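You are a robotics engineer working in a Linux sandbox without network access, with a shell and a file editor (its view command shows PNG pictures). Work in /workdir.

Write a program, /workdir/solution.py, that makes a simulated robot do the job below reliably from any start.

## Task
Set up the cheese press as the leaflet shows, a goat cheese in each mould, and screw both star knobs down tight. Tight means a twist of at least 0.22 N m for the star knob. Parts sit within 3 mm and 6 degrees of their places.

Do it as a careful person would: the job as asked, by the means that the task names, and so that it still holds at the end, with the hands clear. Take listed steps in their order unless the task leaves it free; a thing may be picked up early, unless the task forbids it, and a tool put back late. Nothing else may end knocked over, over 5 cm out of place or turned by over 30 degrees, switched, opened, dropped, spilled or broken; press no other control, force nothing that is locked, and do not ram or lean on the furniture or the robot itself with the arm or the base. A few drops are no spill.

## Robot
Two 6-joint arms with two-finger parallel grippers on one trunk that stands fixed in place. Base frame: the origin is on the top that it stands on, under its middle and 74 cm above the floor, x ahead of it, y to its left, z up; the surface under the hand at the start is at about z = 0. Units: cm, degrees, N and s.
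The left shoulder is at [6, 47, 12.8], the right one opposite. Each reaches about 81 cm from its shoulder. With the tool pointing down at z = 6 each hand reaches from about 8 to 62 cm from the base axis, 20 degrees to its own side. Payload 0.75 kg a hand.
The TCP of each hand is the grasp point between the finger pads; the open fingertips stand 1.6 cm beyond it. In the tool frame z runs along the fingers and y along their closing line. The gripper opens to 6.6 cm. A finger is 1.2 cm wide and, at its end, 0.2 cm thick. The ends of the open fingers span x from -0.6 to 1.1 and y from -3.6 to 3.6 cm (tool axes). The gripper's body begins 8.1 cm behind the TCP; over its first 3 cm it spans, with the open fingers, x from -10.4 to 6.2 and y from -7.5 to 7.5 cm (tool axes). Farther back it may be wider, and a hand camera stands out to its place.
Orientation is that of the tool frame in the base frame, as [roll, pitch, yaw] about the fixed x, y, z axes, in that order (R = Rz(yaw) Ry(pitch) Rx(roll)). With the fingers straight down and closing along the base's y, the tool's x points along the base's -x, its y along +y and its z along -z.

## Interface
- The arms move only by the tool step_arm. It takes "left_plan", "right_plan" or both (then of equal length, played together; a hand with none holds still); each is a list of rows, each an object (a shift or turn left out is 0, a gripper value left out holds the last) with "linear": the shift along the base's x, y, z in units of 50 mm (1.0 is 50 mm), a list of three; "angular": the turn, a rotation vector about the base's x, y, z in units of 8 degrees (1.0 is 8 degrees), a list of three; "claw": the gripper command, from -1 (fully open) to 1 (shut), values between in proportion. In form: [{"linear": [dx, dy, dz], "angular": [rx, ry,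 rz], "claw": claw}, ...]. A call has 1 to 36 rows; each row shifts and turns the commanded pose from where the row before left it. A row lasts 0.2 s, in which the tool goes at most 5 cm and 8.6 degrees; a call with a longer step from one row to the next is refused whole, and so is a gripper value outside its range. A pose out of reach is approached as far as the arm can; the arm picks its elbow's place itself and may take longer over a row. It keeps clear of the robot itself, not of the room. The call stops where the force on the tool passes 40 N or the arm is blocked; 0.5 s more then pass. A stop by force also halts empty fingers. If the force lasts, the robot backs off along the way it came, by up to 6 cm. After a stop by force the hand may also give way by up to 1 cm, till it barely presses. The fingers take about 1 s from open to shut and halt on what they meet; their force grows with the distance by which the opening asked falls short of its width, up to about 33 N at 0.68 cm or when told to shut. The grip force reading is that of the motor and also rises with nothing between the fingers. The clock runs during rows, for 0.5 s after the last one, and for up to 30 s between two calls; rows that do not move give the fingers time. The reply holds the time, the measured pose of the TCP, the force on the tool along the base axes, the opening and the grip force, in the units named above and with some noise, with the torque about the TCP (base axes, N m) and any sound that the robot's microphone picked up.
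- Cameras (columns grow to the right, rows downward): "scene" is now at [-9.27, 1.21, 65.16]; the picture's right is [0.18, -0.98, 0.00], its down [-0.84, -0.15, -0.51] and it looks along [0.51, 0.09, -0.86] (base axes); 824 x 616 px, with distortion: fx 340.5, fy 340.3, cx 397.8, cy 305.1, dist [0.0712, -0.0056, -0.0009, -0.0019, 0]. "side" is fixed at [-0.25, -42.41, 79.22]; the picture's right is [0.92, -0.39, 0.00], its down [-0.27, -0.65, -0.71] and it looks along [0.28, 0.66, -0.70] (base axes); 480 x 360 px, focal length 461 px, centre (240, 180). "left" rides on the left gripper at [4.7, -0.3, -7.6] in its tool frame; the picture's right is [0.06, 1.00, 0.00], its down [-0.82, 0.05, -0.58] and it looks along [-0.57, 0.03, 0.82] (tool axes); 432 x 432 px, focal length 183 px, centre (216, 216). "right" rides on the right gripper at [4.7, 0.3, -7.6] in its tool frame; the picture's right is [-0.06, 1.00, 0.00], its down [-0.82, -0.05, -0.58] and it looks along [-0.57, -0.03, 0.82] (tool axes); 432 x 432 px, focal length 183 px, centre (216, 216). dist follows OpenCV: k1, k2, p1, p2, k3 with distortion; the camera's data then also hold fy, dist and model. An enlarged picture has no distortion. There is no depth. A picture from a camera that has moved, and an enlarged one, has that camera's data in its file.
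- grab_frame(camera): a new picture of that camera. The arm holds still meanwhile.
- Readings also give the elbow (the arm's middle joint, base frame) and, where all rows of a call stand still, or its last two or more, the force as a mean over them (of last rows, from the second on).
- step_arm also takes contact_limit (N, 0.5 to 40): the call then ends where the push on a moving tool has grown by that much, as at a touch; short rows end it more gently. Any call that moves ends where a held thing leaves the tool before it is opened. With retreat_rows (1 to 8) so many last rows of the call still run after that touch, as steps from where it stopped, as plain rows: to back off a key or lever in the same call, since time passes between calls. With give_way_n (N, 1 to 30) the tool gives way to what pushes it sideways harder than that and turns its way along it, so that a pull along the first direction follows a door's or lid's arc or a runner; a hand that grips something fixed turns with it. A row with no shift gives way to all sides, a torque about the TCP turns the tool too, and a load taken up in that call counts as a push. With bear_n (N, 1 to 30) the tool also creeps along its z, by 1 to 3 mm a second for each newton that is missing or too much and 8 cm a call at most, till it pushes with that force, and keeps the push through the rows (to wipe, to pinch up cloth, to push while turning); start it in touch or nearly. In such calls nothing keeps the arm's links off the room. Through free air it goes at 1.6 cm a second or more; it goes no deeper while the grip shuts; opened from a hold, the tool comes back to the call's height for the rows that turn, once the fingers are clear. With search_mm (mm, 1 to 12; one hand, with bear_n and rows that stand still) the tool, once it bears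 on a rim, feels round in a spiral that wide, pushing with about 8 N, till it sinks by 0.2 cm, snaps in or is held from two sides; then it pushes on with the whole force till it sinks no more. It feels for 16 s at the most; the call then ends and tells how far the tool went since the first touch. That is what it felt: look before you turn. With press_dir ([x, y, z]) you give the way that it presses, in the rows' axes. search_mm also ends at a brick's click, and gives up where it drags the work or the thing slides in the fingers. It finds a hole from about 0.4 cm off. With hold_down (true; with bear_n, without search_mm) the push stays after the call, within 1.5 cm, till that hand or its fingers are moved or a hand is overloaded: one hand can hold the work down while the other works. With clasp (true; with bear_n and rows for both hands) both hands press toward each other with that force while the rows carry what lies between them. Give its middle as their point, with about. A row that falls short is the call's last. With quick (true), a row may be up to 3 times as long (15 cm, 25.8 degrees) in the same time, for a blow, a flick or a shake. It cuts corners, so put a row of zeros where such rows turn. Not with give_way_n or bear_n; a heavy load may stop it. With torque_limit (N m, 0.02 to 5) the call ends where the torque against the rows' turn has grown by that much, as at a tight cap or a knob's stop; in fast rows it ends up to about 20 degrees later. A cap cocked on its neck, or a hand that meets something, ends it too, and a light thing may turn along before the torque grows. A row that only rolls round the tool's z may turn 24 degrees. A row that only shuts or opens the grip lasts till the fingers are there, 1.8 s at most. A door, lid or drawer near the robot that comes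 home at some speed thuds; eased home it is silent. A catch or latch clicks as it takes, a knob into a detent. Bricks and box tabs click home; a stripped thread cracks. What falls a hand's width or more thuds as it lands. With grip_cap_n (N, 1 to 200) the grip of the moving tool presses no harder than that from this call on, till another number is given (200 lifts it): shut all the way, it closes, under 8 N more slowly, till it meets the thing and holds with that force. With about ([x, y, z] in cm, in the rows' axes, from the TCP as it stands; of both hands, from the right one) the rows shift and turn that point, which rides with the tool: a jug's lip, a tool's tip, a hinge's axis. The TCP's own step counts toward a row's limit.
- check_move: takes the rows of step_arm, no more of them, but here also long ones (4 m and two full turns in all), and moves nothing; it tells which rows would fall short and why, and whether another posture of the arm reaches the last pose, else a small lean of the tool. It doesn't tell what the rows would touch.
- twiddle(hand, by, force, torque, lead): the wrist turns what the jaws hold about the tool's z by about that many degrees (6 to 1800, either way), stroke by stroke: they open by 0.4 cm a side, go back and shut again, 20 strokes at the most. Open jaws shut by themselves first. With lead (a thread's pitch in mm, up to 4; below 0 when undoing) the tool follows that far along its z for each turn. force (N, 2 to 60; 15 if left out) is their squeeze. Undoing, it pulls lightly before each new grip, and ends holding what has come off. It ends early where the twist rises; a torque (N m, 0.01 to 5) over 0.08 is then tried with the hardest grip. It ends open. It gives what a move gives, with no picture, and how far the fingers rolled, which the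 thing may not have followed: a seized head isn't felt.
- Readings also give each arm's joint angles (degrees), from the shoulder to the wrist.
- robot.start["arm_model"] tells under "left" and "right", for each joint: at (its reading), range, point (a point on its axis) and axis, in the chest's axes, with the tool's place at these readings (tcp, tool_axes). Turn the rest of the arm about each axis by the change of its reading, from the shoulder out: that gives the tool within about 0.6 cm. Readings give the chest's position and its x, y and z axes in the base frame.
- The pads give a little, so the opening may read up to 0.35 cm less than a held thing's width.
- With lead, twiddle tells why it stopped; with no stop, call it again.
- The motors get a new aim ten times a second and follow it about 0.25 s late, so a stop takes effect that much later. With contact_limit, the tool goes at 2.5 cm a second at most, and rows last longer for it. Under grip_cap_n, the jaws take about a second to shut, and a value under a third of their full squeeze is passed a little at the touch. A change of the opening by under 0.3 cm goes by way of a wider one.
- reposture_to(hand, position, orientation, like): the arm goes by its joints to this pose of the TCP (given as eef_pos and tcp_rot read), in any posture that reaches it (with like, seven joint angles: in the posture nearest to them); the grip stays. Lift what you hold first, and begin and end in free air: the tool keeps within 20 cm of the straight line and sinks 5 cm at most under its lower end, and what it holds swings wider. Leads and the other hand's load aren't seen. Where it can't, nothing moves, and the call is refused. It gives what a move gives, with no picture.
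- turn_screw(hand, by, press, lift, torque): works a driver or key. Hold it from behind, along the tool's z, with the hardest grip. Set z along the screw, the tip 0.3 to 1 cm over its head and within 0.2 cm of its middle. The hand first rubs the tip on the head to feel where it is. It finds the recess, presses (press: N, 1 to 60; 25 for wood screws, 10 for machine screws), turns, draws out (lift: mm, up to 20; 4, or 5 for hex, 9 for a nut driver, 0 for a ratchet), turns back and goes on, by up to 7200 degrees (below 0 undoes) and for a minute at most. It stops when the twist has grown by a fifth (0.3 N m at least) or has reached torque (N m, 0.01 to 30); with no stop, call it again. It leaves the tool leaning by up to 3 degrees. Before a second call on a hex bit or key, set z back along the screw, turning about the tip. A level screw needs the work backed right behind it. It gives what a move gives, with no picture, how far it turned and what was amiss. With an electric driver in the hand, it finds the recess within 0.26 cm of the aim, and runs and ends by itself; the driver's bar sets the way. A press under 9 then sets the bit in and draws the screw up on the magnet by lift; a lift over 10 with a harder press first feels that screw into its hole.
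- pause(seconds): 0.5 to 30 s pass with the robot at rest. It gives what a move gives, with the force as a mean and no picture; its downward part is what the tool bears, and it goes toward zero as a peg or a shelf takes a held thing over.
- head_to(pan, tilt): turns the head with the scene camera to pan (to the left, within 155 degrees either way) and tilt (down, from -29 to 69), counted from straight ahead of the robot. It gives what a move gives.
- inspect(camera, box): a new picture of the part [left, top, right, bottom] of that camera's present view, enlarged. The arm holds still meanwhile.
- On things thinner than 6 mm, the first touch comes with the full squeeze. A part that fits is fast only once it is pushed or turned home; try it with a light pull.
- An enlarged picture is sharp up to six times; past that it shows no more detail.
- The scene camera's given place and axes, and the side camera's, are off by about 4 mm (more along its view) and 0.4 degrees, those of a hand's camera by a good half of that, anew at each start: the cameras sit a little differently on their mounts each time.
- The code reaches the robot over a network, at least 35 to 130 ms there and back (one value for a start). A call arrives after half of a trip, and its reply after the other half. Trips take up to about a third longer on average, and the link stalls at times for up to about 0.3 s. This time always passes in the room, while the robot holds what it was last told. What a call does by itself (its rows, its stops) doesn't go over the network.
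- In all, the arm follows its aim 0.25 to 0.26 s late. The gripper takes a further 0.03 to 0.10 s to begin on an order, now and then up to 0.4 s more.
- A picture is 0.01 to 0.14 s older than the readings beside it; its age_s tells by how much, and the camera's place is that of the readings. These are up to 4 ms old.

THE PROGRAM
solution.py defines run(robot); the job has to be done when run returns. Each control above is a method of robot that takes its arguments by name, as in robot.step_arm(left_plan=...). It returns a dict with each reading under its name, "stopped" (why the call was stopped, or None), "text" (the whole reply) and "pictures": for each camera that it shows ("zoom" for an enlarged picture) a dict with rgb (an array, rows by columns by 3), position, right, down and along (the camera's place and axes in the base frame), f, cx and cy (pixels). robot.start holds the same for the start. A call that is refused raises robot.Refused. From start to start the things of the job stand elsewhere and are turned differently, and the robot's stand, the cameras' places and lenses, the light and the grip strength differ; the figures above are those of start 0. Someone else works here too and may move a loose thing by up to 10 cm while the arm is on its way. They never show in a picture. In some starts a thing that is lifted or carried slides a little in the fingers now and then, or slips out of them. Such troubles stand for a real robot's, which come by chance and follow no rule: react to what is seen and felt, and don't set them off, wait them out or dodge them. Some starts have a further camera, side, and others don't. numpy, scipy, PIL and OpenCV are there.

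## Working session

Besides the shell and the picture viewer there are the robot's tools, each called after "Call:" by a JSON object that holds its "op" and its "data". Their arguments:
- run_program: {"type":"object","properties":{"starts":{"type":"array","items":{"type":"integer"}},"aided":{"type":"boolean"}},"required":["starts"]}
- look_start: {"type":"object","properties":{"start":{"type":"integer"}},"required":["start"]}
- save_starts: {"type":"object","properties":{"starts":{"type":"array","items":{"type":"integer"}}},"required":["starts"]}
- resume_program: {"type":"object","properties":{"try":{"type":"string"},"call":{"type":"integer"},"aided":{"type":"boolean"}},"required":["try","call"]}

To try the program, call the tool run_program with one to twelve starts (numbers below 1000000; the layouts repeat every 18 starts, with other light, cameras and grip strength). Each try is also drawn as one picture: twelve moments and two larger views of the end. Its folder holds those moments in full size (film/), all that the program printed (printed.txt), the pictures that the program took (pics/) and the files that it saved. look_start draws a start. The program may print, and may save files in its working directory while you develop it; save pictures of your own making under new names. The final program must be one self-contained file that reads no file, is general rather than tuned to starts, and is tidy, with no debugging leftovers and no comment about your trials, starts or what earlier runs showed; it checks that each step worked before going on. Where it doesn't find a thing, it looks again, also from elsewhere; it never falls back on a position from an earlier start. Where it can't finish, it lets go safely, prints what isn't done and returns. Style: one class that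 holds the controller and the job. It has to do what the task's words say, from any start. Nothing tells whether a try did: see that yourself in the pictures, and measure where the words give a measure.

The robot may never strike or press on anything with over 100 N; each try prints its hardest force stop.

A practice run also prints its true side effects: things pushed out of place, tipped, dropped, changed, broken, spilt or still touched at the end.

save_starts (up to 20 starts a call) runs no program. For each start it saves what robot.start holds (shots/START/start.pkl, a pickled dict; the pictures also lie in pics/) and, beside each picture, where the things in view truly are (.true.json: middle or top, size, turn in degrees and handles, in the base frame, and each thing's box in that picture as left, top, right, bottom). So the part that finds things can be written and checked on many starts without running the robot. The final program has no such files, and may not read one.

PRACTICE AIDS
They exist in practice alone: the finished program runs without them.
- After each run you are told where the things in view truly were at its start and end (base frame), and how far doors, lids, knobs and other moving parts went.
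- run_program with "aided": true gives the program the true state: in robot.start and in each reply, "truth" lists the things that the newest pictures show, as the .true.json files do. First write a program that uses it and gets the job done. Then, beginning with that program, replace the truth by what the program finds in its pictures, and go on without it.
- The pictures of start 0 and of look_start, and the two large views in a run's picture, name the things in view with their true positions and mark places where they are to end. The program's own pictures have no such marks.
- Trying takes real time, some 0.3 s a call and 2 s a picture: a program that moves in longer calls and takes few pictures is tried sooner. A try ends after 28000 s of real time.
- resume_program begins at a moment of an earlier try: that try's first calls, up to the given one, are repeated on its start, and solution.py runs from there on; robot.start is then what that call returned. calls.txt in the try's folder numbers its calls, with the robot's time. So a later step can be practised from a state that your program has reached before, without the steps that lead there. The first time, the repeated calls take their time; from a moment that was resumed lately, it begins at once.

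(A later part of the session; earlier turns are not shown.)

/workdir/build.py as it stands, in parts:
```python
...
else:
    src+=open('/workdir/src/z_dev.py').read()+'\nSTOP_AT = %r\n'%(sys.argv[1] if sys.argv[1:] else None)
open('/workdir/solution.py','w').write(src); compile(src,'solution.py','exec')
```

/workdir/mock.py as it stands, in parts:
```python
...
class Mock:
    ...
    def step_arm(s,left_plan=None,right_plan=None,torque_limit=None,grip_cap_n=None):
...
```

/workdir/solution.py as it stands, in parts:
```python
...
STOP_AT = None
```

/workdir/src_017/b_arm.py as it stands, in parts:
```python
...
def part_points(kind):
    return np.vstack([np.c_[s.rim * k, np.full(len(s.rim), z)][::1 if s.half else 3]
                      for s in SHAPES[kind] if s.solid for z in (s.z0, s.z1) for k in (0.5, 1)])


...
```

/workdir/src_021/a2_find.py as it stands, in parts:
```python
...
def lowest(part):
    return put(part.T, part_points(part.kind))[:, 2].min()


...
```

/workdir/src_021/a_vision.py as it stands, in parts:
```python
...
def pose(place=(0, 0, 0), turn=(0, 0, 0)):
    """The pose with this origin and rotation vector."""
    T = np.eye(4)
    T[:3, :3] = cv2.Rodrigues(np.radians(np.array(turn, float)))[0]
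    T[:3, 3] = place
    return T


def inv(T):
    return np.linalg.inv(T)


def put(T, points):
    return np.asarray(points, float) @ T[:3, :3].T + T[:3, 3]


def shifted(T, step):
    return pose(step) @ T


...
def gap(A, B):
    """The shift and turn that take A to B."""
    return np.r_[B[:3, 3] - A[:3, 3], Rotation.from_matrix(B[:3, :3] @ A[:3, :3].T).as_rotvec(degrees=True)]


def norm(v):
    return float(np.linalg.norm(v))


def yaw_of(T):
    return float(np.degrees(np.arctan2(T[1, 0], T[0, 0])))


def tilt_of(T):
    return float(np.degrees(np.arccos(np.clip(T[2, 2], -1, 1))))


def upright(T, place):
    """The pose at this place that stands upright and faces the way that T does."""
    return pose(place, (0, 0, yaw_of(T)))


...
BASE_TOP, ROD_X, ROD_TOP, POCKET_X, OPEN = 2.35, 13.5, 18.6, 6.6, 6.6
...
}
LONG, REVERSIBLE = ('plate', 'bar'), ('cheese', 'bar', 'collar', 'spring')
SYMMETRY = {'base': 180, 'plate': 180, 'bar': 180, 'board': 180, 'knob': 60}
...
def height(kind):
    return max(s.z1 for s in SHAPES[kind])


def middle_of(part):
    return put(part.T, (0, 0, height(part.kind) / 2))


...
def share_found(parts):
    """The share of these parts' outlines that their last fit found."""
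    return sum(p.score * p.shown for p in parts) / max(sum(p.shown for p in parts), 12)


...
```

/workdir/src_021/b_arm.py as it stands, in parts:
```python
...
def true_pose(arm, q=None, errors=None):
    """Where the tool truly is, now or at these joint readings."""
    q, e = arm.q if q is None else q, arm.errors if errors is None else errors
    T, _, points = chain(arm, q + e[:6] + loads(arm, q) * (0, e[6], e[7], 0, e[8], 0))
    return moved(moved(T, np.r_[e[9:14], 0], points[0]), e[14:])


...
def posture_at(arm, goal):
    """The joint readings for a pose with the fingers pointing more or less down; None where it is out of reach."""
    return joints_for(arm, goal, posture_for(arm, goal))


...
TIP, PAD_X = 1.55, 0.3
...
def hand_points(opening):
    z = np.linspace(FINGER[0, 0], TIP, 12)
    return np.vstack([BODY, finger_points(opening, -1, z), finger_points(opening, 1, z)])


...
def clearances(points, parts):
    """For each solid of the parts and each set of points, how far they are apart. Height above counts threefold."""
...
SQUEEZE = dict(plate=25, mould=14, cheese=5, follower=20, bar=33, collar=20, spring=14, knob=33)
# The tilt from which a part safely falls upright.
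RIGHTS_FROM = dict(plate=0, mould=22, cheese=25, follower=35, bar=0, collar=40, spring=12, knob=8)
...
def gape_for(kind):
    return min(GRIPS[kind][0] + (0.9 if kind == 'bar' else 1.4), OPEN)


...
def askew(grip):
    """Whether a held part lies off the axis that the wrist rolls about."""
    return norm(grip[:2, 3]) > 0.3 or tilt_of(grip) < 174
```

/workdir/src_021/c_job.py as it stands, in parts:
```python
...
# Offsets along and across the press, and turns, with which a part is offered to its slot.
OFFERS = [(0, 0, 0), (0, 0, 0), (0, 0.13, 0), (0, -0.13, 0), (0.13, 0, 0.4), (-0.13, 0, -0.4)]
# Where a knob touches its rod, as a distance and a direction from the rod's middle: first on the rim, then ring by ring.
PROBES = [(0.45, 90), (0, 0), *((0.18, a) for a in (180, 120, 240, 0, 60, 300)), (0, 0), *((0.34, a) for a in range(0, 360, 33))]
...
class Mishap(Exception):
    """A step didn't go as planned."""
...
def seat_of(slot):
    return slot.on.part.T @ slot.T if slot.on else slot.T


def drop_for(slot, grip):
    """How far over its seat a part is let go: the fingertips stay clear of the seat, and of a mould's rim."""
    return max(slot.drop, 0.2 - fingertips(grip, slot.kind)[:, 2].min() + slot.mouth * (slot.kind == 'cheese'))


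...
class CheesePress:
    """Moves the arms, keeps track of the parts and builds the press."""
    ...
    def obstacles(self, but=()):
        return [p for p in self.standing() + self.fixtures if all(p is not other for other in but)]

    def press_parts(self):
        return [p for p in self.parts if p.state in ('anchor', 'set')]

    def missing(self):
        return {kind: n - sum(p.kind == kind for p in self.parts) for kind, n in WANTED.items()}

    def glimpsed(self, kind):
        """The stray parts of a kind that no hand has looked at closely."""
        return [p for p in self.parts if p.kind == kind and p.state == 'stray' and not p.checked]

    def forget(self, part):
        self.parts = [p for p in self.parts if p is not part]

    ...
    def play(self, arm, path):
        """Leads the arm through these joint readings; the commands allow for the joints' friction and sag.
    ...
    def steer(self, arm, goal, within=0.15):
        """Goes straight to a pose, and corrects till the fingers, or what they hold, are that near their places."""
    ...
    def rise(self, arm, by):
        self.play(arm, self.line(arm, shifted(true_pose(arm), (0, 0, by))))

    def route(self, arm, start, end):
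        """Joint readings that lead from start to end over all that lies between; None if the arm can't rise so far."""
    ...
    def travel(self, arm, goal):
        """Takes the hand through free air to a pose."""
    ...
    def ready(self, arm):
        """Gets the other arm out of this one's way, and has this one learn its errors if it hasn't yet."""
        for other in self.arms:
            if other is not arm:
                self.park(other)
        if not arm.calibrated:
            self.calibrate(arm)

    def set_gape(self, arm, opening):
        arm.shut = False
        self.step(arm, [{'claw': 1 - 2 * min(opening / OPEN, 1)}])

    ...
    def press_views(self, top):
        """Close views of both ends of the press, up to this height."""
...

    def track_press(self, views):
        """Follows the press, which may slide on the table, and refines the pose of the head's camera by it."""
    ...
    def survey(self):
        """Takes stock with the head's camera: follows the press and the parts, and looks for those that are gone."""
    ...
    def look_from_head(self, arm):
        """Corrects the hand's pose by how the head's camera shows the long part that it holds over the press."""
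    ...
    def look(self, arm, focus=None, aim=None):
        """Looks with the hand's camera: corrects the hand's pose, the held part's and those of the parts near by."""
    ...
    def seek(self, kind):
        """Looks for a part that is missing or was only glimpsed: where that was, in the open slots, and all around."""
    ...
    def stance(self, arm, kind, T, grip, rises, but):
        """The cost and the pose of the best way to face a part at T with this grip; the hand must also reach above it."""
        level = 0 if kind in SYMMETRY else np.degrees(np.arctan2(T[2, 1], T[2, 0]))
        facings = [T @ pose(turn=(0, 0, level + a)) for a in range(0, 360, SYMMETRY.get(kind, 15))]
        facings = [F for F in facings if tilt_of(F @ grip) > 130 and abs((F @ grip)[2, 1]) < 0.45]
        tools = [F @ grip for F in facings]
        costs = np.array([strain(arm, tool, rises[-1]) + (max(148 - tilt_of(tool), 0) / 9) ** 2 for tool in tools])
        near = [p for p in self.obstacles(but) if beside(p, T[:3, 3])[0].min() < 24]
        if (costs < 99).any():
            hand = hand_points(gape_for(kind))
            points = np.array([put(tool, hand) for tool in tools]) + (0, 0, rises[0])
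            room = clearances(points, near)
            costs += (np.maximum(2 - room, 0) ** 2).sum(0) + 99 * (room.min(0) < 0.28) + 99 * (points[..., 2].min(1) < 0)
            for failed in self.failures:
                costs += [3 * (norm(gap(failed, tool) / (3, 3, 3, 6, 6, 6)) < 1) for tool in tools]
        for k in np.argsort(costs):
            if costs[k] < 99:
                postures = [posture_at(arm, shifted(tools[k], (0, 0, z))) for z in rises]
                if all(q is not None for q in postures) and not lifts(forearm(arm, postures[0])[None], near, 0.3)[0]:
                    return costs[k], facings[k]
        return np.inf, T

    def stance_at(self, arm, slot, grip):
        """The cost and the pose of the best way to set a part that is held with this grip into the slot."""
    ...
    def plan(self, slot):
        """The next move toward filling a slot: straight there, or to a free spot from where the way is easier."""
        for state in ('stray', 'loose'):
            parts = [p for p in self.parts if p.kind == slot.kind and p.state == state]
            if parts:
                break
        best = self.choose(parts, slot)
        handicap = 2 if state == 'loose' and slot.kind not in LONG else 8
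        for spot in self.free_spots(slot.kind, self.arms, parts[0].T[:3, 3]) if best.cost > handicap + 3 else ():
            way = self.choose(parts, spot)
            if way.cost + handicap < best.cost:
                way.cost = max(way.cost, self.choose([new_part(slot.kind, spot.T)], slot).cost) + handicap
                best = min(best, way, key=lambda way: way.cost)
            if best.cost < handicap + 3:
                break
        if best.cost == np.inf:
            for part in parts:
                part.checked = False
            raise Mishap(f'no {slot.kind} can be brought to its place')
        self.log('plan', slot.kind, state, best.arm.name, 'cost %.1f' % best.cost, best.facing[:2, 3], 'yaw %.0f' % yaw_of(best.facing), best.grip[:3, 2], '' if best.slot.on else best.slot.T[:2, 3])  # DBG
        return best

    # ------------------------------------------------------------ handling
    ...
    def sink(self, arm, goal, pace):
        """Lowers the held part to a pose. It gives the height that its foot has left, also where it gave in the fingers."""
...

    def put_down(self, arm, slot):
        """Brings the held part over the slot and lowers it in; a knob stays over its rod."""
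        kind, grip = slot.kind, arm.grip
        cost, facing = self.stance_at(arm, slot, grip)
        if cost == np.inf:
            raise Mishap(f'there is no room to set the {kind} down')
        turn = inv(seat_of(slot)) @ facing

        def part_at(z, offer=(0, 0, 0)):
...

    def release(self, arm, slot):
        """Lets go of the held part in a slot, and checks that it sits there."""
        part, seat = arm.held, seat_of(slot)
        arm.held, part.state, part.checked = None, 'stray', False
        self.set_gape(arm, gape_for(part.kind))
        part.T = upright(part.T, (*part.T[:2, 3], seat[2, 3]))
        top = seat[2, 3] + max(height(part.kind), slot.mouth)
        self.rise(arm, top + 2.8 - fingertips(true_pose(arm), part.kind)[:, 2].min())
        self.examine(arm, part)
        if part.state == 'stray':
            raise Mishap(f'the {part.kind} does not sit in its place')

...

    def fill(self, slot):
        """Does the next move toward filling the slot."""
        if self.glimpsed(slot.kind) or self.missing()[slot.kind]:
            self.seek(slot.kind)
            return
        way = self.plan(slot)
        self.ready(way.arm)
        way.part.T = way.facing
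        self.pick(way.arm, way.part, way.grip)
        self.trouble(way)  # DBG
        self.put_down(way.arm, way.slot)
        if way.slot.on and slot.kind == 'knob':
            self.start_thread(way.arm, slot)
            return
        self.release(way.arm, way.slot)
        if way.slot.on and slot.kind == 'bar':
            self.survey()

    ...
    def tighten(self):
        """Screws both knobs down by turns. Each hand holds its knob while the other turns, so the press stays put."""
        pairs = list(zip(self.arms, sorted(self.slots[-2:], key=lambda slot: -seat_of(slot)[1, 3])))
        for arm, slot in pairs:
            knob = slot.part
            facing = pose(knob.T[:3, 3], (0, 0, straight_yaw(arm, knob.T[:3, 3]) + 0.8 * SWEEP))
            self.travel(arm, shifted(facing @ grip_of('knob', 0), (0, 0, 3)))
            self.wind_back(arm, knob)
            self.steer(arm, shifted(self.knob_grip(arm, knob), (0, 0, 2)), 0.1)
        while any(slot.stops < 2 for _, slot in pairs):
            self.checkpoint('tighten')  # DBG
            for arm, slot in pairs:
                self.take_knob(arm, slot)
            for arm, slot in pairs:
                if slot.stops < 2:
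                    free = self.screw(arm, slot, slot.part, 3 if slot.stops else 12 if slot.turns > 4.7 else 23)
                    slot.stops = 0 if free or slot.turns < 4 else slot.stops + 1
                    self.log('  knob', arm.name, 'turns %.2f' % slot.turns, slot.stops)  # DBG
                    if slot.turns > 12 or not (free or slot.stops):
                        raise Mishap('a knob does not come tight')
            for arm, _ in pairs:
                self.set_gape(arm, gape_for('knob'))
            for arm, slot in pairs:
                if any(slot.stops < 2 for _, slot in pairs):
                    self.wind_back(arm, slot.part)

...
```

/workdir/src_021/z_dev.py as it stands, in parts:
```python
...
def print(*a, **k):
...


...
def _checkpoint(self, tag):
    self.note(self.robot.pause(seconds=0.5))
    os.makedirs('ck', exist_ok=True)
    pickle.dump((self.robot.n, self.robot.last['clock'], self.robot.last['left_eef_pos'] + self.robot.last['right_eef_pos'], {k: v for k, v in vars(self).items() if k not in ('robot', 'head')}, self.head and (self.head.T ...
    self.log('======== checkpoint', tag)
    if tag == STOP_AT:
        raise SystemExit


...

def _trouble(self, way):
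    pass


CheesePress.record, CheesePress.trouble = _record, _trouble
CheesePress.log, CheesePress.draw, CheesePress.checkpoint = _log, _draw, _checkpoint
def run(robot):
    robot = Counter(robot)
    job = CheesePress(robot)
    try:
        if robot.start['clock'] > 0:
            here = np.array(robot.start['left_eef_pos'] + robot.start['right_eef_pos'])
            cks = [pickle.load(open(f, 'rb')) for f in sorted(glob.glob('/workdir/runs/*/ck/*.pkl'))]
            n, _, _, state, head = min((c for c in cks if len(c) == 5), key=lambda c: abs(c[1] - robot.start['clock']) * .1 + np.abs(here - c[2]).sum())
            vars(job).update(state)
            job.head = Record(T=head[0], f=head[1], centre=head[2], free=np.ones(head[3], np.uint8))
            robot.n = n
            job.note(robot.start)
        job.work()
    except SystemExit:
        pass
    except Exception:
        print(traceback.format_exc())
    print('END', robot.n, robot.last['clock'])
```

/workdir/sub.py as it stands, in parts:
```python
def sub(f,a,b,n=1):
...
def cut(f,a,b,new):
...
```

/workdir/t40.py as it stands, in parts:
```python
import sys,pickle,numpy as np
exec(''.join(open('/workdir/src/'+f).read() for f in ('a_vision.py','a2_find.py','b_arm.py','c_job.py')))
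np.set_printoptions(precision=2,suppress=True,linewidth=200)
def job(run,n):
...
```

View /workdir/pics/a.png

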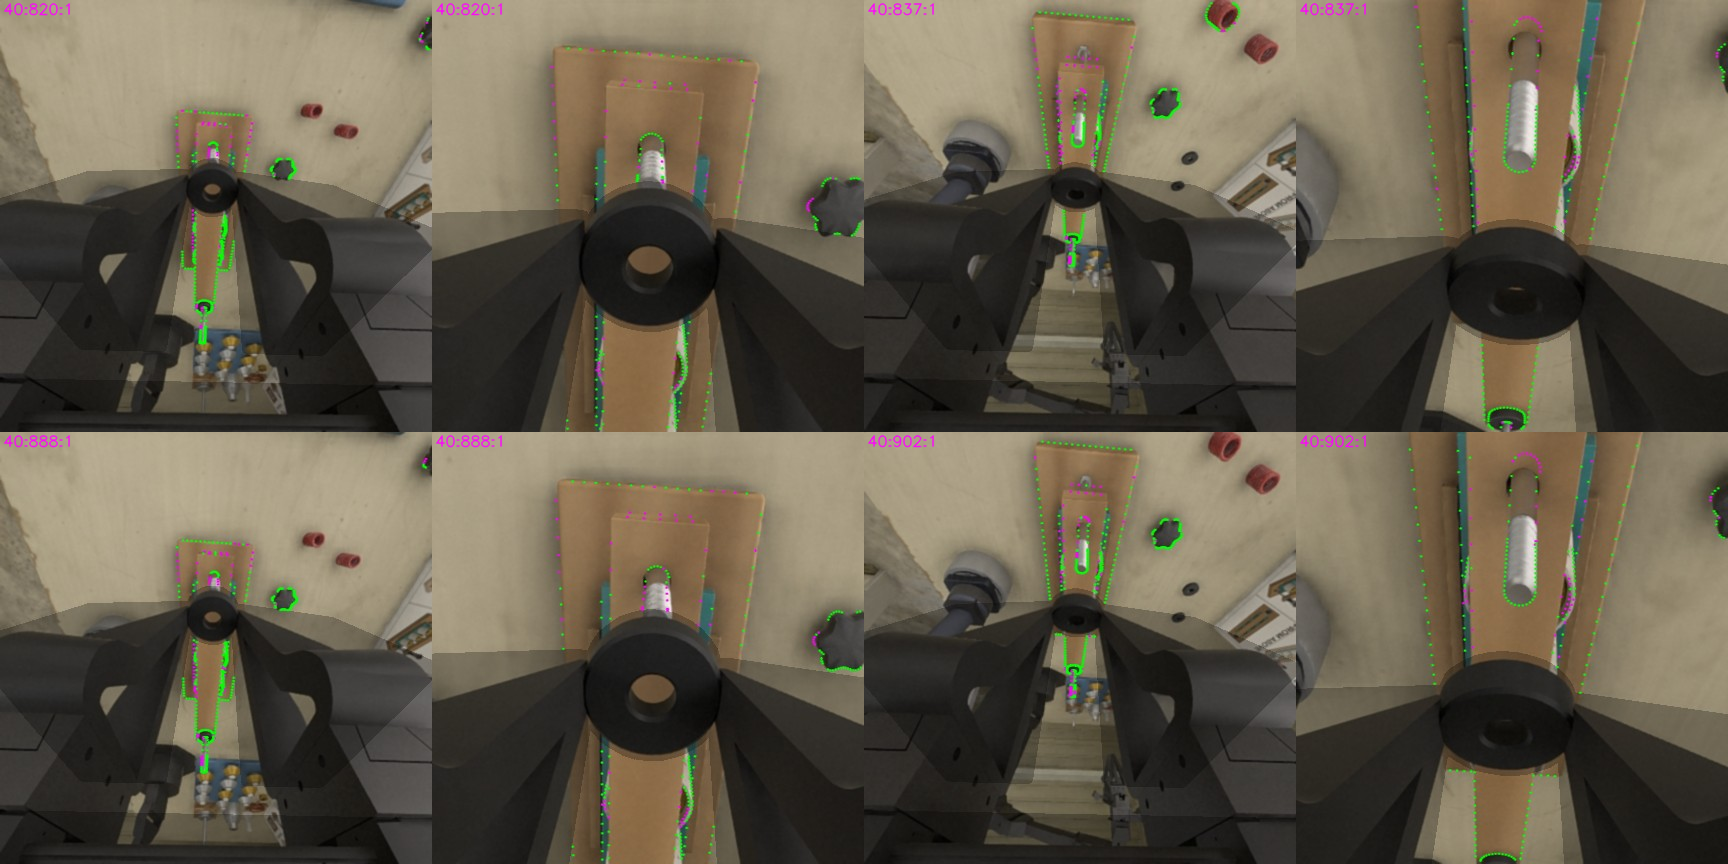

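```bash
cd /workdir && cat sub.py && cat > ed2.py <<'EOF'
from sub import sub, cut
f='c_job.py'
sub(f,"""OFFERS = [(0, 0, 0), (0, 0, 0), (0, 0.13, 0), (0, -0.13, 0), (0.13, 0, 0.4), (-0.13, 0, -0.4)]
""","""OFFERS = [(0, 0, 0), (0, 0, 0), (0, 0.12, 0), (0, -0.12, 0), (0.12, 0, 0), (-0.12, 0, 0), (0, 0, 0.4), (0, 0, -0.4),
          (0.15, 0.15, 0), (-0.15, -0.15, 0), (0.15, -0.15, 0), (-0.15, 0.15, 0)]
""")
sub(f,"""def drop_for(slot, grip):""",'''def over_seat(slot, turn, z, offer=(0, 0, 0)):
    """The pose of a part that is turned against its seat and offered to it at a height."""
    return seat_of(slot) @ pose((*offer[:2], z), (0, 0, offer[2])) @ turn


def drop_for(slot, grip):''')
cut(f,"    def put_down(self, arm, slot):","    def release(self, arm, slot):",'''    def line_up(self, arm, slot, turn, grip):
        """Looks at a slot from just above it; at a rod from a little aside, so that the held part doesn't hide its top."""
        kind, on_rod = slot.kind, slot.on and slot.kind in ON_ROD
        place = over_seat(slot, turn, slot.mouth + 2) @ pose((2, 0, 0)) if on_rod else over_seat(slot, turn, slot.mouth + 3.3)
        self.steer(arm, place @ arm.grip, 0.4 if on_rod else 0.2 if kind in LONG else 0.12)
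        self.look(arm, aim=None if kind in LONG else put(seat_of(slot), (0, 0, slot.mouth + (0 if on_rod else 1.5))))
        if not slot.on:
            return
        if norm(gap(grip, arm.grip)[3:]) > 7 or (kind == 'knob' and askew(arm.grip)):
            raise Mishap(f'the {kind} has turned in the fingers')
        if kind in LONG:
            self.look_from_head(arm)
            self.steer(arm, over_seat(slot, turn, slot.mouth + 0.7) @ arm.grip, 0.15)
            self.look_from_head(arm)
        elif share_found(self.press_parts()) < 0.35:
            raise Mishap('the press is not where it was')
        elif on_rod:
            self.steer(arm, over_seat(slot, turn, slot.mouth + 1.4) @ arm.grip, 0.3)

    def put_down(self, arm, slot):
        """Brings the held part over the slot and lowers it in; a knob stays over its rod.

        A part that is held up at the mouth is lined up anew. Further in, as at the end of a rod's thread, it only hops.
        """
        kind, grip, level = slot.kind, arm.grip, slot.mouth
        cost, facing = self.stance_at(arm, slot, grip)
        if cost == np.inf:
            raise Mishap(f'there is no room to set the {kind} down')
        turn = inv(seat_of(slot)) @ facing
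        self.travel(arm, over_seat(slot, turn, slot.mouth + 3.5) @ arm.grip)
        self.look(arm)
        for offer in OFFERS:
            if level == slot.mouth:
                self.line_up(arm, slot, turn, grip)
            if slot.on and kind == 'knob':
                return
            self.steer(arm, over_seat(slot, turn, level + 0.35, offer) @ arm.grip, 0.05 if level == slot.mouth else 0.08)
            z, pace, left = level + 1.6, 0.25, 0
            while left <= 0.33 and z > drop_for(slot, arm.grip) + 0.15:
                z = max(z - 2.4, drop_for(slot, arm.grip))
                left, pace = self.sink(arm, over_seat(slot, turn, z, offer), pace), 0.6
                self.log('  sunk' if left <= 0.33 else '  BLOCKED', kind, offer, 'z %.1f left %.2f' % (z, left))  # DBG
            level = z + left
            if left <= 0.33 or not slot.on or level < min(slot.mouth - 0.5, drop_for(slot, arm.grip) + 0.9):
                return
            if level > slot.mouth - 0.5:
                self.rise(arm, 1.5 + left)
                level = slot.mouth
        raise Mishap(f'the {kind} did not go into its place')

''')
sub(f,'''        if best.cost == np.inf:
            for part in parts:
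                part.checked = False
            raise Mishap(f'no {slot.kind} can be brought to its place')
        self.log('plan', slot.kind, state, best.arm.name, 'cost %.1f' % best.cost, best.facing[:2, 3], 'yaw %.0f' % yaw_of(best.facing), best.grip[:3, 2], '' if best.slot.on else best.slot.T[:2, 3])  # DBG
        return best
''','''        best.cost < np.inf and self.log('plan', slot.kind, state, best.arm.name, 'cost %.1f' % best.cost, best.facing[:2, 3], 'yaw %.0f' % yaw_of(best.facing), best.grip[:3, 2], '' if best.slot.on else best.slot.T[:2, 3])  # DBG
        return best

    def way_out(self, part):
        """The arm, its pose on a long part's middle and the shift that slide the part to where it has more room."""
        spot, others = pose(put(part.T, (0, 0, FACES[part.kind]))), self.obstacles([part])
        touches = [(lean / 15, pose(turn=(0, 180 - lean, 0)) @ pose((-PAD_X, 0, -TIP))) for lean in (0, 15, 30)]
        ways = []
        for arm, (cost, touch) in itertools.product(self.arms, touches):
            more, facing = self.stance(arm, None, spot, touch, (0, 5), [part])
            ways.append((cost ** 2 + more, arm, facing @ touch))
        cost, arm, tool = min(ways, key=lambda way: way[0])
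        steps = np.array([[put(pose(turn=(0, 0, angle)), (far, 0, 0))] for far in (0, 1.5, 3, 4.5, 6) for angle in range(0, 360, 30)])
        costs = 0.2 * np.linalg.norm(steps[:, 0], axis=1)
        for share, weight in ((0.3, 0.5), (0.65, 0.5), (1, 2)):
            room = clearances(put(part.T, part_points(part.kind)) + share * steps, others)
            costs += weight * (np.maximum(2.5 - room, 0) ** 2).sum(0)
            costs += 99 * (clearances(put(tool, hand_points(0)) + share * steps, others).min(0) < 0.28)
        step = steps[costs.argmin(), 0]
        if cost == np.inf or lowest(part) > BASE_TOP + 1 or not step.any():
            raise Mishap(f'the {part.kind} can be neither gripped nor slid free')
        self.log('way out', part.kind, arm.name, 'cost %.1f' % cost, spot[:3, 3], step, tool[:3, 2])  # DBG
        return arm, tool, step
''')
cut(f,"    def fill(self, slot):","        self.ready(way.arm)",'''    def slide_free(self, part):
        """Presses the shut fingertips on a long part that is hemmed in, and draws it away from its neighbours."""
        arm, tool, step = self.way_out(part)
        self.ready(arm)
        self.set_gape(arm, 0)
        self.travel(arm, shifted(tool, (0, 0, 5)))
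        before = middle_of(part)
        self.look(arm, part)
        if part.score > 0.5:
            self.steer(arm, shifted(tool, middle_of(part) - before + (0, 0, 0.5)), 0.2)
            self.step(arm, [{}] * 6 + [{'linear': (step / 5 / 14).tolist()}] * 14, bear_n=4)
            self.log('  slid', true_pose(arm)[:3, 3] - tool[:3, 3], self.robot.last[arm.name + '_contact_force'])  # DBG
            self.rise(arm, 5)
        self.forget(part)
        self.survey()

    def fill(self, slot):
        """Does the next move toward filling the slot."""
        if self.glimpsed(slot.kind) or self.missing()[slot.kind]:
            self.seek(slot.kind)
            return
        if slot.kind in ON_ROD:
            self.track_press(self.press_views(ROD_TOP))
        way = self.plan(slot)
        if way.cost == np.inf:
            parts = [p for p in self.parts if p.kind == slot.kind and p.state != 'set']
            for part in parts:
                part.checked = False
            if slot.kind not in LONG:
                raise Mishap(f'no {slot.kind} can be brought to its place')
            self.slide_free(parts[0])
            return
''')
sub(f,"hand = hand_points(gape_for(kind))\n","hand = hand_points(gape_for(kind) if kind else 0)\n")
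sub(f,'''"""The cost and the pose of the best way to face a part at T with this grip; the hand must also reach above it."""''',
'''"""The cost and the pose of the best way to face a part at T with this grip; the hand must also reach above it.

        With no kind, T is a spot that the shut fingers touch.
        """''')
sub(f,"slot.stops = 0 if free or slot.turns < 4 else","slot.stops = 0 if free or slot.turns < 5 else")
sub('a_vision.py',"LONG, REVERSIBLE = ('plate', 'bar'), ('cheese', 'bar', 'collar', 'spring')","LONG, ON_ROD, REVERSIBLE = ('plate', 'bar'), ('collar', 'spring', 'knob'), ('cheese', 'bar', 'collar', 'spring')")
sub('b_arm.py',"# The tilt from which a part safely falls upright.","# The height of a long part's upper face at its middle.\nFACES = dict(plate=0.42, bar=1.6)\n# The tilt from which a part safely falls upright.")
EOF
python3 ed2.py && python3 build.py && cat t40.py && sed -n 1,200p mock.py
```

```text
def sub(f,a,b,n=1):
    f='/workdir/src/'+f
    s=open(f).read(); assert s.count(a)>=1,(f,a); assert n is None or s.count(a)==n,(s.count(a),a); open(f,'w').write(s.replace(a,b))
def cut(f,a,b,new):
    f='/workdir/src/'+f
    s=open(f).read(); i=s.index(a); j=s.index(b,i) if b else len(s); open(f,'w').write(s[:i]+new+s[j:])
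import sys,pickle,numpy as np
exec(''.join(open('/workdir/src/'+f).read() for f in ('a_vision.py','a2_find.py','b_arm.py','c_job.py')))
np.set_printoptions(precision=2,suppress=True,linewidth=200)
def job(run,n):
    c=pickle.load(open(f'runs/{run}/ck/{n:04d}.pkl','rb'))
    j=CheesePress.__new__(CheesePress); vars(j).update(c[3]); j.log=lambda *a:print(*a); return j
def why(j,kind,every=False):
    part=[p for p in j.parts if p.kind==kind and p.state=='stray'][0]
    print(part.T[:3,3],yaw_of(part.T),tilt_of(part.T),'base',j.slots[0].part.T[:3,3],yaw_of(j.slots[0].part.T))
    for arm in j.arms:
        for cost,grip in grips_for(kind,True,tilt_of(part.T)>15):
            c,F=j.stance(arm,kind,part.T,grip,(0,height(kind)/2+4),part)
            out=[]
            for a in range(0,360,SYMMETRY.get(kind,90)):
                tool=part.T@pose(turn=(0,0,a))@grip
                pts=put(tool,hand_points(gape_for(kind)))[None]
                worst=min((clearances(pts,[p]).min(),p.kind) for p in j.obstacles(part))
                out.append('%d: strain %.1f room %.2f %s low %.2f tilt %.0f side %.2f'%(a,strain(arm,tool,5),*worst,pts[...,2].min(),tilt_of(tool),tool[2,1]))
            print(arm.name,grip[:3,2],'%.1f'%c,' | '.join(out[:2]))
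if __name__=='__main__':
    why(job('018_start29',58),'plate'); why(job('018_start25',65),'plate')
"""offline mock robot: python3 mock.py LAYOUT [trouble...]"""
import sys,os,pickle,glob,time
import numpy as np, cv2
L=int(sys.argv[1]); TROUBLE=sys.argv[2:]
d=f'/workdir/mock/{L}'; os.system(f'rm -rf {d}'); os.makedirs(d); os.chdir(d)
exec(compile(open('/workdir/solution.py').read(),'solution.py','exec'))
rng=np.random.default_rng(L)
COL={'base':'wood','bar':'wood','plate':'teal','mould':'grey','cheese':'cream','follower':'yellow','spring':'red','knob':'grey','collar':'grey','board':'blue'}
def colour(name): return np.exp(np.log(np.array([165,150,135.]))+np.linalg.solve(HUE_AXES,HUES[name]))
def cast(s,o,D,bore):
    n=len(D); o=o-(s.x,0,0); D=np.where(np.abs(D)<1e-7,1e-7,D)
    a,b=(s.z0-o[2])/D[:,2],(s.z1-o[2])/D[:,2]; t0,t1=np.minimum(a,b),np.maximum(a,b); N=np.tile([0,0,1.],(n,1))*np.sign(-D[:,2:])
    if s.half:
        for k in(0,1):
            a,b=(-s.half[k]-o[k])/D[:,k],(s.half[k]-o[k])/D[:,k]; lo=np.minimum(a,b); m=lo>t0
            N[m]=np.eye(3)[k]*np.sign(-D[m,k:k+1]); t0=np.maximum(t0,lo); t1=np.minimum(t1,np.maximum(a,b))
        return np.where((t0<t1)&(t0>0),t0,np.inf),N
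    if not s.lines:
        t=np.full(n,np.inf)
        for j,u in enumerate(np.linspace(0,1,14)):
            tt=t0+u*(t1-t0); P=o+tt[:,None]*D; m=(np.hypot(P[:,0],P[:,1])<s.r+.19*np.cos(6*np.arctan2(P[:,1],P[:,0])))&np.isinf(t)
            t[m]=tt[m]
            if j: N[m]=P[m]*(1,1,0)/s.r
        return t,N
    A=(D[:,:2]**2).sum(1); B=D[:,:2]@o[:2]
    def roots(r):
        q=B*B-A*(o[:2]@o[:2]-r*r); w=np.sqrt(np.maximum(q,0)); return np.where(q>0,(-B-w)/A,np.inf),np.where(q>0,(-B+w)/A,-np.inf)
    a,b=roots(s.r); m=(a>t0)&np.isfinite(a); N[m]=(o+a[m,None]*D[m])*(1,1,0)/s.r; t0=np.maximum(t0,a); t1=np.minimum(t1,b)
    if bore:
        a,b=roots(bore); m=(a<t0)&(t0<b); t0=np.where(m,b,t0); N[m]=-(o+b[m,None]*D[m])*(1,1,0)/bore
    return np.where((t0<t1)&(t0>0),t0,np.inf),N
class Mock:
    class Refused(Exception): pass
    def __init__(s):
        st=pickle.load(open(f'/workdir/shots/{L}/start.pkl','rb')); s.st=st; s.clock=0.
        c=pickle.load(open(sorted(glob.glob(f'/workdir/runs/015_start{L}/ck/*.pkl'))[0],'rb'))
        s.parts=[new_part(p.kind,p.T) for p in c[3]['parts']]; s.base=s.parts[0]
        _print({k:n-sum(p.kind==k for p in s.parts) for k,n in WANTED.items()})
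        for p in s.parts: p.turns=None
        s.arms={}
        for n in('left','right'):
            a=new_arm(n,st['arm_model'][n],st['chest position']); a.q=np.array(st[n+'_joint angles'])[JOINTS]; a.opening=6.6
            a.errors[:14]=rng.normal(size=14)*ARM_SPREAD[:14]*.6; a.cmd=chain(a,a.q-play_of(a,a.q)[1])[0]; a.twist=0
            a.mount0=inv(chain(a,a.q)[0])@new_view(st['pictures'][n]).T; a.mount=shifted(a.mount0,rng.normal(size=3)*.15); a.qc=a.q-play_of(a,a.q)[1]
            s.arms[n]=a
        s.eye0=new_view(st['pictures']['scene']).T; s.eye=moved(s.eye0,rng.normal(size=6)*.3)
        s.start={**st,**s.reply()}; s.picks=0
    def reply(s,stopped=None):
        r=dict(clock=s.clock,stopped=stopped,text='')
        for n,a in s.arms.items():
            T=chain(a,a.q)[0]; r[n+'_eef_pos']=T[:3,3].round(2).tolist(); r[n+'_tcp_rot']=Rotation.from_matrix(T[:3,:3]).as_euler('xyz',degrees=True).round(1).tolist()
            r[n+'_joint angles']=np.insert(a.q,2,0).round(1).tolist(); r[n+'_opening']=a.opening; r[n+'_torque']=[0,0,a.twist]; r[n+'_contact_force']=[0,0,0]; r[n+'_finger_force']=0
        return r
    def pause(s,seconds): s.clock+=seconds; return s.reply()
    def head_to(s,pan,tilt): return s.reply()
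    def drop(s,p):
        for z,T in s.seats(p.kind):
            if norm((p.T-T)[:2,3])<.6 and -.8<p.T[2,3]-z<(3.5 if p.kind=='cheese' else 1) and tilt_of(p.T)<10:
                _print('  mock: set',p.kind,(p.T-T)[:3,3].round(2),round(tilt_of(p.T),1)); p.T=upright(p.T,T[:3,3]); return
        _print('  mock: table',p.kind,p.T[:3,3].round(2),round(lowest(p),2),round(tilt_of(p.T),1))
        if tilt_of(p.T)<45: p.T=upright(p.T,p.T[:3,3])
        p.T=shifted(p.T,(0,0,-lowest(p)))
    def seats(s,kind):
        sl=new_slots(); sl[0].part=s.base; sl[0].T=s.base.T
        for x in sl[1:]:
            x.part=new_part(x.kind,seat_of(x))
            if x.kind==kind: yield x.part.T[2,3],x.part.T
    def step_arm(s,left_plan=None,right_plan=None,torque_limit=None,grip_cap_n=None):
        a=s.arms['left' if left_plan else 'right']; rows=left_plan or right_plan; assert 1<=len(rows)<=36; s.clock+=.6; a.twist=0
        for r in rows:
            lin,ang=np.array(r.get('linear',[0,0,0]))*5,np.array(r.get('angular',[0,0,0]))*8; s.clock+=.2
            assert norm(lin)<=5 and (norm(ang)<=8.6 or (norm(ang)<=24 and abs(ang@a.cmd[:3,2])>.99*norm(ang))),r
            a.cmd=moved(a.cmd,np.r_[lin,ang]); qc=joints_for(a,a.cmd,a.qc,True)
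            if qc is None: _print('  mock: out of reach'); continue
            a.qc=qc; half,sag=play_of(a,a.q); q5=a.q[5]; a.q=np.clip(a.q,qc+sag-half,qc+sag+half); T=true_pose(a)
            if a.held:
                p=a.held
                if p.kind=='knob' and p.turns is None:
                    K=T@inv(a.grip); seat=min(s.seats('knob'),key=lambda x:norm((x[1]-K)[:3,3]))[1][:3,3]; off=norm((K[:3,3]-seat)[:2]-(.12,.1)); floor=18.4 if off<.12 or p.T[2,3]<18.6 else 18.7
                    if off<1 and K[2,3]<floor: a.q=joints_for(a,shifted(T,(0,0,floor-K[2,3])),a.q); T=true_pose(a)
                    if off<1 and torque_limit and K[2,3]<18.5: p.turns=0; p.T=upright(p.T,seat)
                if p.turns is None: p.T=T@inv(a.grip)
                else:
                    by=min(a.q[5]-q5 if a.axes[5]@a.tool[:3,2]>0 else q5-a.q[5],(6.2-p.turns)*360); p.turns+=by/360; p.T=pose((*p.T[:2,3],18.6-p.turns*.125),(0,0,yaw_of(p.T)-by))
                    if p.turns>6.199 and torque_limit: a.twist=.35; a.qc=a.q; a.cmd=chain(a,a.q)[0]; return s.reply('the torque grew by the amount asked')
                if p.turns is None and p.T[2,3]-a.z0>4 and str(s.picks) in TROUBLE:
                    TROUBLE.remove(str(s.picks)); a.held=None; a.opening=0
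                    if p.kind not in LONG: p.T=pose(p.T[:3,3]+(0,-4,0),(0,0,rng.uniform(0,360)))@pose(turn=(0,{'follower':113,'collar':0,'knob':180 if 'flip' in TROUBLE else 0}.get(p.kind,90),0))
                    s.drop(p); a.qc=a.q; a.cmd=chain(a,a.q)[0]; return s.reply('the held thing left the tool')
            if 'claw' in r:
                want=(1-r['claw'])/2*6.6; s.clock+=1
                if a.held and want>a.opening:
                    if a.held.turns is None: s.drop(a.held)
                    a.held=None
                if want<a.opening and not a.held:
                    near=[(norm(put(p.T,(0,0,GRIPS[p.kind][2]))-put(T,(PAD_X,0,.8))),p) for p in s.parts if p.kind in GRIPS and GRIPS[p.kind][0]>want]
                    dist,p=min(near,key=lambda x:x[0]) if near else (9,None)
                    if dist<2:
                        off=put(inv(T),put(p.T,(0,0,GRIPS[p.kind][2])))
                        if p.turns is None: p.T=shifted(p.T,-off[1]*T[:3,1]); s.picks+=1; _print('  mock: pick',s.picks,p.kind,off.round(2))
                        a.held,a.grip,a.z0=p,inv(p.T)@T,p.T[2,3]; a.opening=GRIPS[p.kind][0]-.1
                if not a.held: a.opening=want
        return s.reply()
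    def render(s,T,f,c,w,h,arm):
        v,u=np.indices((h,w)); rays=np.stack([(u+.5-c[0])/f,(v+.5-c[1])/f,np.ones((h,w))],-1)@T[:3,:3].T; eye=T[:3,3]
        depth=np.where(rays[...,2]<0,-eye[2]/rays[...,2],999.); im=np.zeros((h,w,3))+colour('table'); view=Record(T=T,f=f,centre=np.array(c)-.5,free=np.ones((h,w),np.uint8))
        sheet=pose((51,13,0),(0,-62,0)); im[silhouette(view,[put(sheet,[(x,y,0) for x in(0,10,20,30) for y in np.linspace(-21,21,9)])])]=(215,220,235)
        for p in s.parts:
            for k,sol in enumerate(SHAPES[p.kind]+[disc(2.5,0,.4)]*(p.kind=='mould')):
                if not sol.solid: continue
                if p.kind=='base' and k in(1,2): sol=disc(.385,2,16.2,sol.x)
                m=silhouette(view,[put(p.T,rims(sol))],2)
                if not m.any(): continue
                o=put(inv(p.T),eye); D=rays[m]@p.T[:3,:3]; t,N=cast(sol,o,D,{'mould':2.37,'collar':.45,'spring':.58}.get(p.kind,0)*(k==0))
                col=colour('grey' if p.kind=='base' and k else COL[p.kind])*(.72+.3*np.clip(N@p.T[:3,:3].T@(-.3,.2,.93),-.2,1))[:,None]
                P=o+np.minimum(t,999)[:,None]*D
                for r in SHAPES[p.kind]:
                    if not r.solid and p.kind in LONG: col[(np.hypot(P[:,0]-r.x,P[:,1])<r.r)&(N[:,2]>.5)]*=.75
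                k=t<depth[m]; idx=tuple(i[k] for i in np.nonzero(m)); depth[idx]=t[k]; im[idx]=col[k]
        if arm:
            tool=true_pose(arm)
            for side in(-1,1):
                rim=[(x,side*(arm.opening/2+y),z) for x,z,th in((1.25,.35,.5),(.85,1.55,.2),(-.2,1.55,.2),(-.9,-3.1,1.5),(2.5,-3.1,1.5)) for y in(0,th)]
                hull=cv2.convexHull((project(view,put(tool,rim))*16).astype(np.int32)); m=np.zeros((h,w),np.uint8); cv2.fillConvexPoly(m,hull,255,cv2.LINE_AA,4)
                al=m[...,None]/255*(depth>8.5)[...,None]; im=im*(1-al)+al*30
        return np.clip(cv2.GaussianBlur(im,(0,0),.6)+rng.normal(size=im.shape)*2,0,255).astype(np.uint8)
    def shot(s,camera,box):
        a=s.arms.get(camera); s.clock+=.1
        T0,T,f,c,w,h=(chain(a,a.q)[0]@a.mount0,true_pose(a)@a.mount,183.,(216,216),432,432) if a else (s.eye0,s.eye,340.,(398,305),824,616)
        box=box or (0,0,w,h); assert 0<=box[0]<box[2]<=w and 0<=box[1]<box[3]<=h,box
        k=w/(box[2]-box[0]); f*=k; c=((c[0]-box[0])*k,(c[1]-box[1])*k)
        return dict(rgb=s.render(T,f,c,w,h,a),position=T0[:3,3],right=T0[:3,0],down=T0[:3,1],along=T0[:3,2],f=f,cx=c[0],cy=c[1])
    def inspect(s,camera,box): return dict(pictures=dict(zoom=s.shot(camera,box)))
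    def grab_frame(s,camera): return dict(pictures={camera:s.shot(camera,None)})
m=Mock(); t=time.time(); run(m); _print('done',m.clock,time.time()-t)
```

```bash
cd /workdir && for f in runs/01[5-9]*/log.txt runs/02*/log.txt; do grep -B3 "left the tool" $f | cut -c1-130 | sed "s|^|$(dirname $f | cut -d/ -f2) |"; done; cat > t43.py <<'EOF'
from t40 import *
import time
for run,n in (('021_start47',42),('018_start29',58),('018_start25',65)):
    try:
        j=job(run,n); j.failures=[]
        p=[p for p in j.parts if p.kind=='plate'][0]; print(run,p.state,p.T[:3,3],yaw_of(p.T),tilt_of(p.T),j.slots[0].part.T[:3,3])
        t=time.time(); w=j.plan(j.slots[1]); print(w.cost,time.time()-t)
        arm,tool,step=j.way_out(p); print(time.time()-t)
        p.T=shifted(p.T,step); w=j.plan(j.slots[1]); print(w.cost)
    except Exception as e: print(run,repr(e))
EOF
python3 t43.py
```

```text
015_start0   93  108   gripped mould 4.99 11.7 [0.08 0.   0.05]
015_start0   96  109     in hand [-0.11 -0.04  0.83  1.05  1.99 -0.02] 0.3 0.57 228
015_start0   96  109    look left [ 0.    0.04 -0.03 -0.12 -0.11 -0.02] [0.81] bas:1.00 bar:0.79 boa:1.00 mou:0.77 che:0.98 che:1.00 spr:0.79
015_start0      <97 step_arm: stopped in row 1 (left hand): the held thing left the tool; the commanded pose is now the measured one>
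015_start0   97  111 MISHAP the left arm was stopped: stopped in row 1 (left hand): the held thing left the tool; the commanded pose is now t
015_start0 --
015_start0  166  179   gripped mould 4.95 12.3 [-0.05  0.01 -0.01]
015_start0  169  180     in hand [ 0.02  0.03 -0.    0.25 -0.04  0.  ] 0.75 0.67 211
015_start0  169  180    look left [-0.03  0.03 -0.04 -0.19  0.05 -0.08] [0.84] bas:0.35 bar:0.85 boa:1.00 che:0.96 che:1.00 spr:0.77 spr:0.73
015_start0      <170 step_arm: stopped in row 10 (left hand): the held thing left the tool; the commanded pose is now the measured one>
015_start0  170  184 MISHAP the left arm was stopped: stopped in row 10 (left hand): the held thing left the tool; the commanded pose is now 
015_start1  576  588 MISHAP the base is not where it was
015_start1  583  599 survey {} bas(21.2,2.0):0.17 pla(21.2,2.4):0.54 bar(29.2,49.2):0.61 boa(27.6,36.6):0.65 mou(21.9,9.0):0.92 mou(21.2,2.3)
015_start1  584  601 ======== checkpoint bar
015_start1      <585 step_arm: heard: thud | stopped in row 22 (left hand): the held thing left the tool; the commanded pose is now the measu
015_start1  585  606 MISHAP the left arm was stopped: stopped in row 22 (left hand): the held thing left the tool; the commanded pose is now 
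015_start2   56   68     in hand [ 0.01 -0.   -0.03  0.05  0.13 -0.06] 0.94 0.96 179
015_start2   56   68    look right [0.01 0.01 0.13 0.01 0.08 0.13] [0.79] bas:0.93 boa:1.00 mou:0.55 mou:0.93 che:0.90 fol:0.88 spr:1.00
015_start2   58   68    head [-0.09  0.1  -0.01  0.   -0.   -0.08] 0.63 0.73
015_start2      <59 step_arm: stopped in row 1 (right hand): the held thing left the tool; the commanded pose is now the measured one>
015_start2   59   70 MISHAP the right arm was stopped: stopped in row 1 (right hand): the held thing left the tool; the commanded pose is now
015_start4  509  518       lower 5.10 [-0.08 -0.12  0.35 -0.69 -0.16 -0.36] [1.0, -5.5, 16.6]
015_start4  509  518   seated bar left 5.45
015_start4  509  518 MISHAP the bar is stuck on its way down
015_start4      <512 step_arm: the left upper arm leant on something, up to 6 N | stopped in row 34 (left hand): the held thing left the tool
015_start4 --
015_start4     ~~~~~~~~~^^^^^^^^^^^^^^^^^^^^^
015_start4   File "solution.py", line 801, in step
015_start4     raise Mishap(f'the {arm.name} arm was stopped: {reply["stopped"]}')
015_start4 <run_path>.Mishap: the left arm was stopped: stopped in row 34 (left hand): the held thing left the tool; the commanded pose is no
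018_start26  756  756       lower 0.00 [-0.05  0.11 -0.31  0.29  0.48 -0.08] [-0.5, 0.8, 2.0]
018_start26  758  757     steer 2 miss 0.10
018_start26  759  760   gripped spring 1.75 12.0
018_start26      <760 step_arm: stopped in row 3 (left hand): the held thing left the tool; the commanded pose is now the measured one>
018_start29   38   59     steer 0 miss 0.07
018_start29   39   61   gripped plate 6.16 22.7
018_start29   42   62     in hand [ 0.04  0.03  0.05 -0.1   0.19  0.11] 0.95 280
018_start29      <43 step_arm: stopped in row 11 (left hand): the held thing left the tool; the commanded pose is now the measured one>
018_start32   75   81     steer 2 miss 0.11
018_start32   76   83   gripped mould 5.03 12.1
018_start32   79   84     in hand [ 0.06  0.02  0.04  0.16  0.02 -0.01] 0.82 201
018_start32      <80 step_arm: stopped in row 13 (left hand): the held thing left the tool; the commanded pose is now the measured one>
021_start40 1088 1015     steer 0 miss 0.09
021_start40 1089 1017   gripped spring 1.68 11.4
021_start40 1092 1018     in hand [-0.01  0.01  0.01  0.04 -1.65  0.  ] 0.85 35
021_start40      <1093 step_arm: heard: thud | stopped in row 12 (left hand): the held thing left the tool; the commanded pose is now the meas
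021_start46  286  274       lower 0.00 [-0.02 -0.03 -0.09 -0.    0.   -0.23] [-0.6, -0.5, 3.9]
021_start46  286  274     steer 0 miss 0.06
021_start46  287  276   gripped cheese 4.17 3.4
021_start46      <288 step_arm: stopped in row 3 (left hand): the held thing left the tool; the commanded pose is now the measured one>
021_start47   30   34     steer 5 miss 0.08
021_start47   31   36   gripped plate 6.14 22.9
021_start47   34   37     in hand [ 0.14 -0.03  0.22 -0.1   0.18  0.11] 0.94 313
021_start47      <35 step_arm: stopped in row 10 (right hand): the held thing left the tool; the commanded pose is now the measured one>
021_start47 loose [28.    0.87  0.  ] 84.60192979063342 0.0 [19.34  4.42  0.  ]
inf 2.65742826461792
way out plate left cost 0.1 [28.    0.87  0.42] [4.5 0.  0. ] [-0. -0. -1.]
3.3381638526916504
plan plate loose left cost 0.5 [32.5   0.87] yaw -95 [ 0.17  0.   -0.98] 
0.4799688446552834
018_start29 stray [21.52  3.35  2.85] 85.37451538060577 0.0724862335871108 [19.5   4.39  0.  ]
plan plate stray left cost 0.5 [21.52  3.35] yaw -95 [ 0.17  0.   -0.98] 
0.4528991747026458 0.10319709777832031
way out plate left cost 0.0 [21.52  3.35  3.27] [3. 0. 0.] [ 0. -0. -1.]
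0.7195096015930176
plan plate stray left cost 0.2 [24.52  3.35] yaw -95 [ 0.  0. -1.] 
0.2207585720277524
018_start25 stray [28.5  44.17  0.47] 1.2438600781048434 6.258386257382415 [18.46  5.12  0.  ]
inf 2.7417473793029785
way out plate left cost 0.0 [28.51 44.13  0.89] [0. 3. 0.] [ 0.  0. -1.]
3.3490052223205566
plan plate stray left cost 0.2 [28.5  47.17] yaw 1 [ 0.  0. -1.] 
0.21976625440787595
```

```bash
cd /workdir && cat > ed3.py <<'EOF'
from sub import sub, cut
f='z_dev.py'
cut(f,"def _trouble(self, way):","CheesePress.record,",'''exec(open('/workdir/tests.py').read())
TEST = TESTS.get(int(os.getcwd().split('start')[-1]) if 'start' in os.getcwd() else -1, {})
COUNT = {}


def _trouble(self, way):
    kind, arm = way.slot.kind, way.arm
    COUNT[kind] = COUNT.get(kind, 0) + 1
    for k, n, share in TEST.get('drops', []):
        if (k, n) == (kind, COUNT[kind]):
            cost, facing = self.stance_at(arm, way.slot, arm.grip)
            goal = shifted(facing, (0, 0, way.slot.mouth + 3.5)) @ arm.grip
            path = self.route(arm, arm.q, posture_at(arm, goal))
            self.play(arm, path[:max(1, int(share * len(path)))])
            self.log('DROP', kind, arm.held.T[:3, 3])
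            self.robot.step_arm(**{arm.name + '_plan': [{'claw': -1}]})
            self.step(arm, [{'claw': 1}])
    if TEST.get('only') == 'bar' and way.slot.on:
        raise SystemExit


''')
sub(f,"    if tag == STOP_AT:\n","""    if TEST.get('slide') and not COUNT.get('slid'):
        COUNT['slid'] = 1
        way_out = self.way_out
        self.way_out = lambda part: (*way_out(part)[:2], np.array(TEST['slide'][1], float))
        part = [p for p in self.parts if p.kind == TEST['slide'][0]][0]
        try:
            self.slide_free(part)
        finally:
            del self.way_out
    if tag in (STOP_AT, TEST.get('stop')) or self.robot.last['clock'] > TEST.get('limit', 9e9):
""")
sub(f,"    job = CheesePress(robot)\n","""    job = CheesePress(robot)
    if TEST.get('only'):
        job.slots = [s for s in job.slots if s.kind in ('base', TEST['only'])]
""")
EOF
python3 ed3.py; cat > tests.py <<'EOF'
TESTS={47:dict(stop='mould',limit=400),
 60:dict(only='bar',slide=('bar',(-0.5,-4,0)),drops=[('bar',1,.25)],limit=400),
 61:dict(only='bar',drops=[('bar',1,.45)],limit=400),
 62:dict(only='bar',drops=[('bar',1,.6)],limit=400),
 63:dict(only='knob',drops=[('knob',1,.25)],limit=380,stop='tighten'),
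 64:dict(only='knob',drops=[('knob',1,.4)],limit=380,stop='tighten'),
 65:dict(only='knob',drops=[('knob',1,.55)],limit=380,stop='tighten'),
 66:dict(only='knob',drops=[('knob',1,.7)],limit=380,stop='tighten'),
 67:dict(only='knob',drops=[('knob',1,.1)],limit=380,stop='tighten'),
 68:dict(drops=[('plate',1,.5),('mould',1,.5)],limit=420),
 69:dict(drops=[('plate',1,.7),('mould',2,.7)],limit=420),
 70:dict(drops=[('plate',1,.6),('cheese',1,.6)],limit=420),
}
EOF
python3 build.py && (OMP_NUM_THREADS=1 timeout 560 python3 mock.py 3 > m3.txt 2>&1; tail -5 m3.txt; grep -E "MISHAP|BLOCK|Trace|Error|END|Not done" mock/3/log.txt | head -20)
```

```text
  mock: pick 19 knob [-0.09  0.02  1.27]
  mock: table knob [30.41 -0.69 -0.05] -0.05 0.1
  mock: pick 20 knob [-0.11  0.    1.1 ]
  mock: pick 21 knob [-0.1   0.02  1.11]
done 1081.200000000069 81.68734741210938
END 1032 1081.200000000069
```

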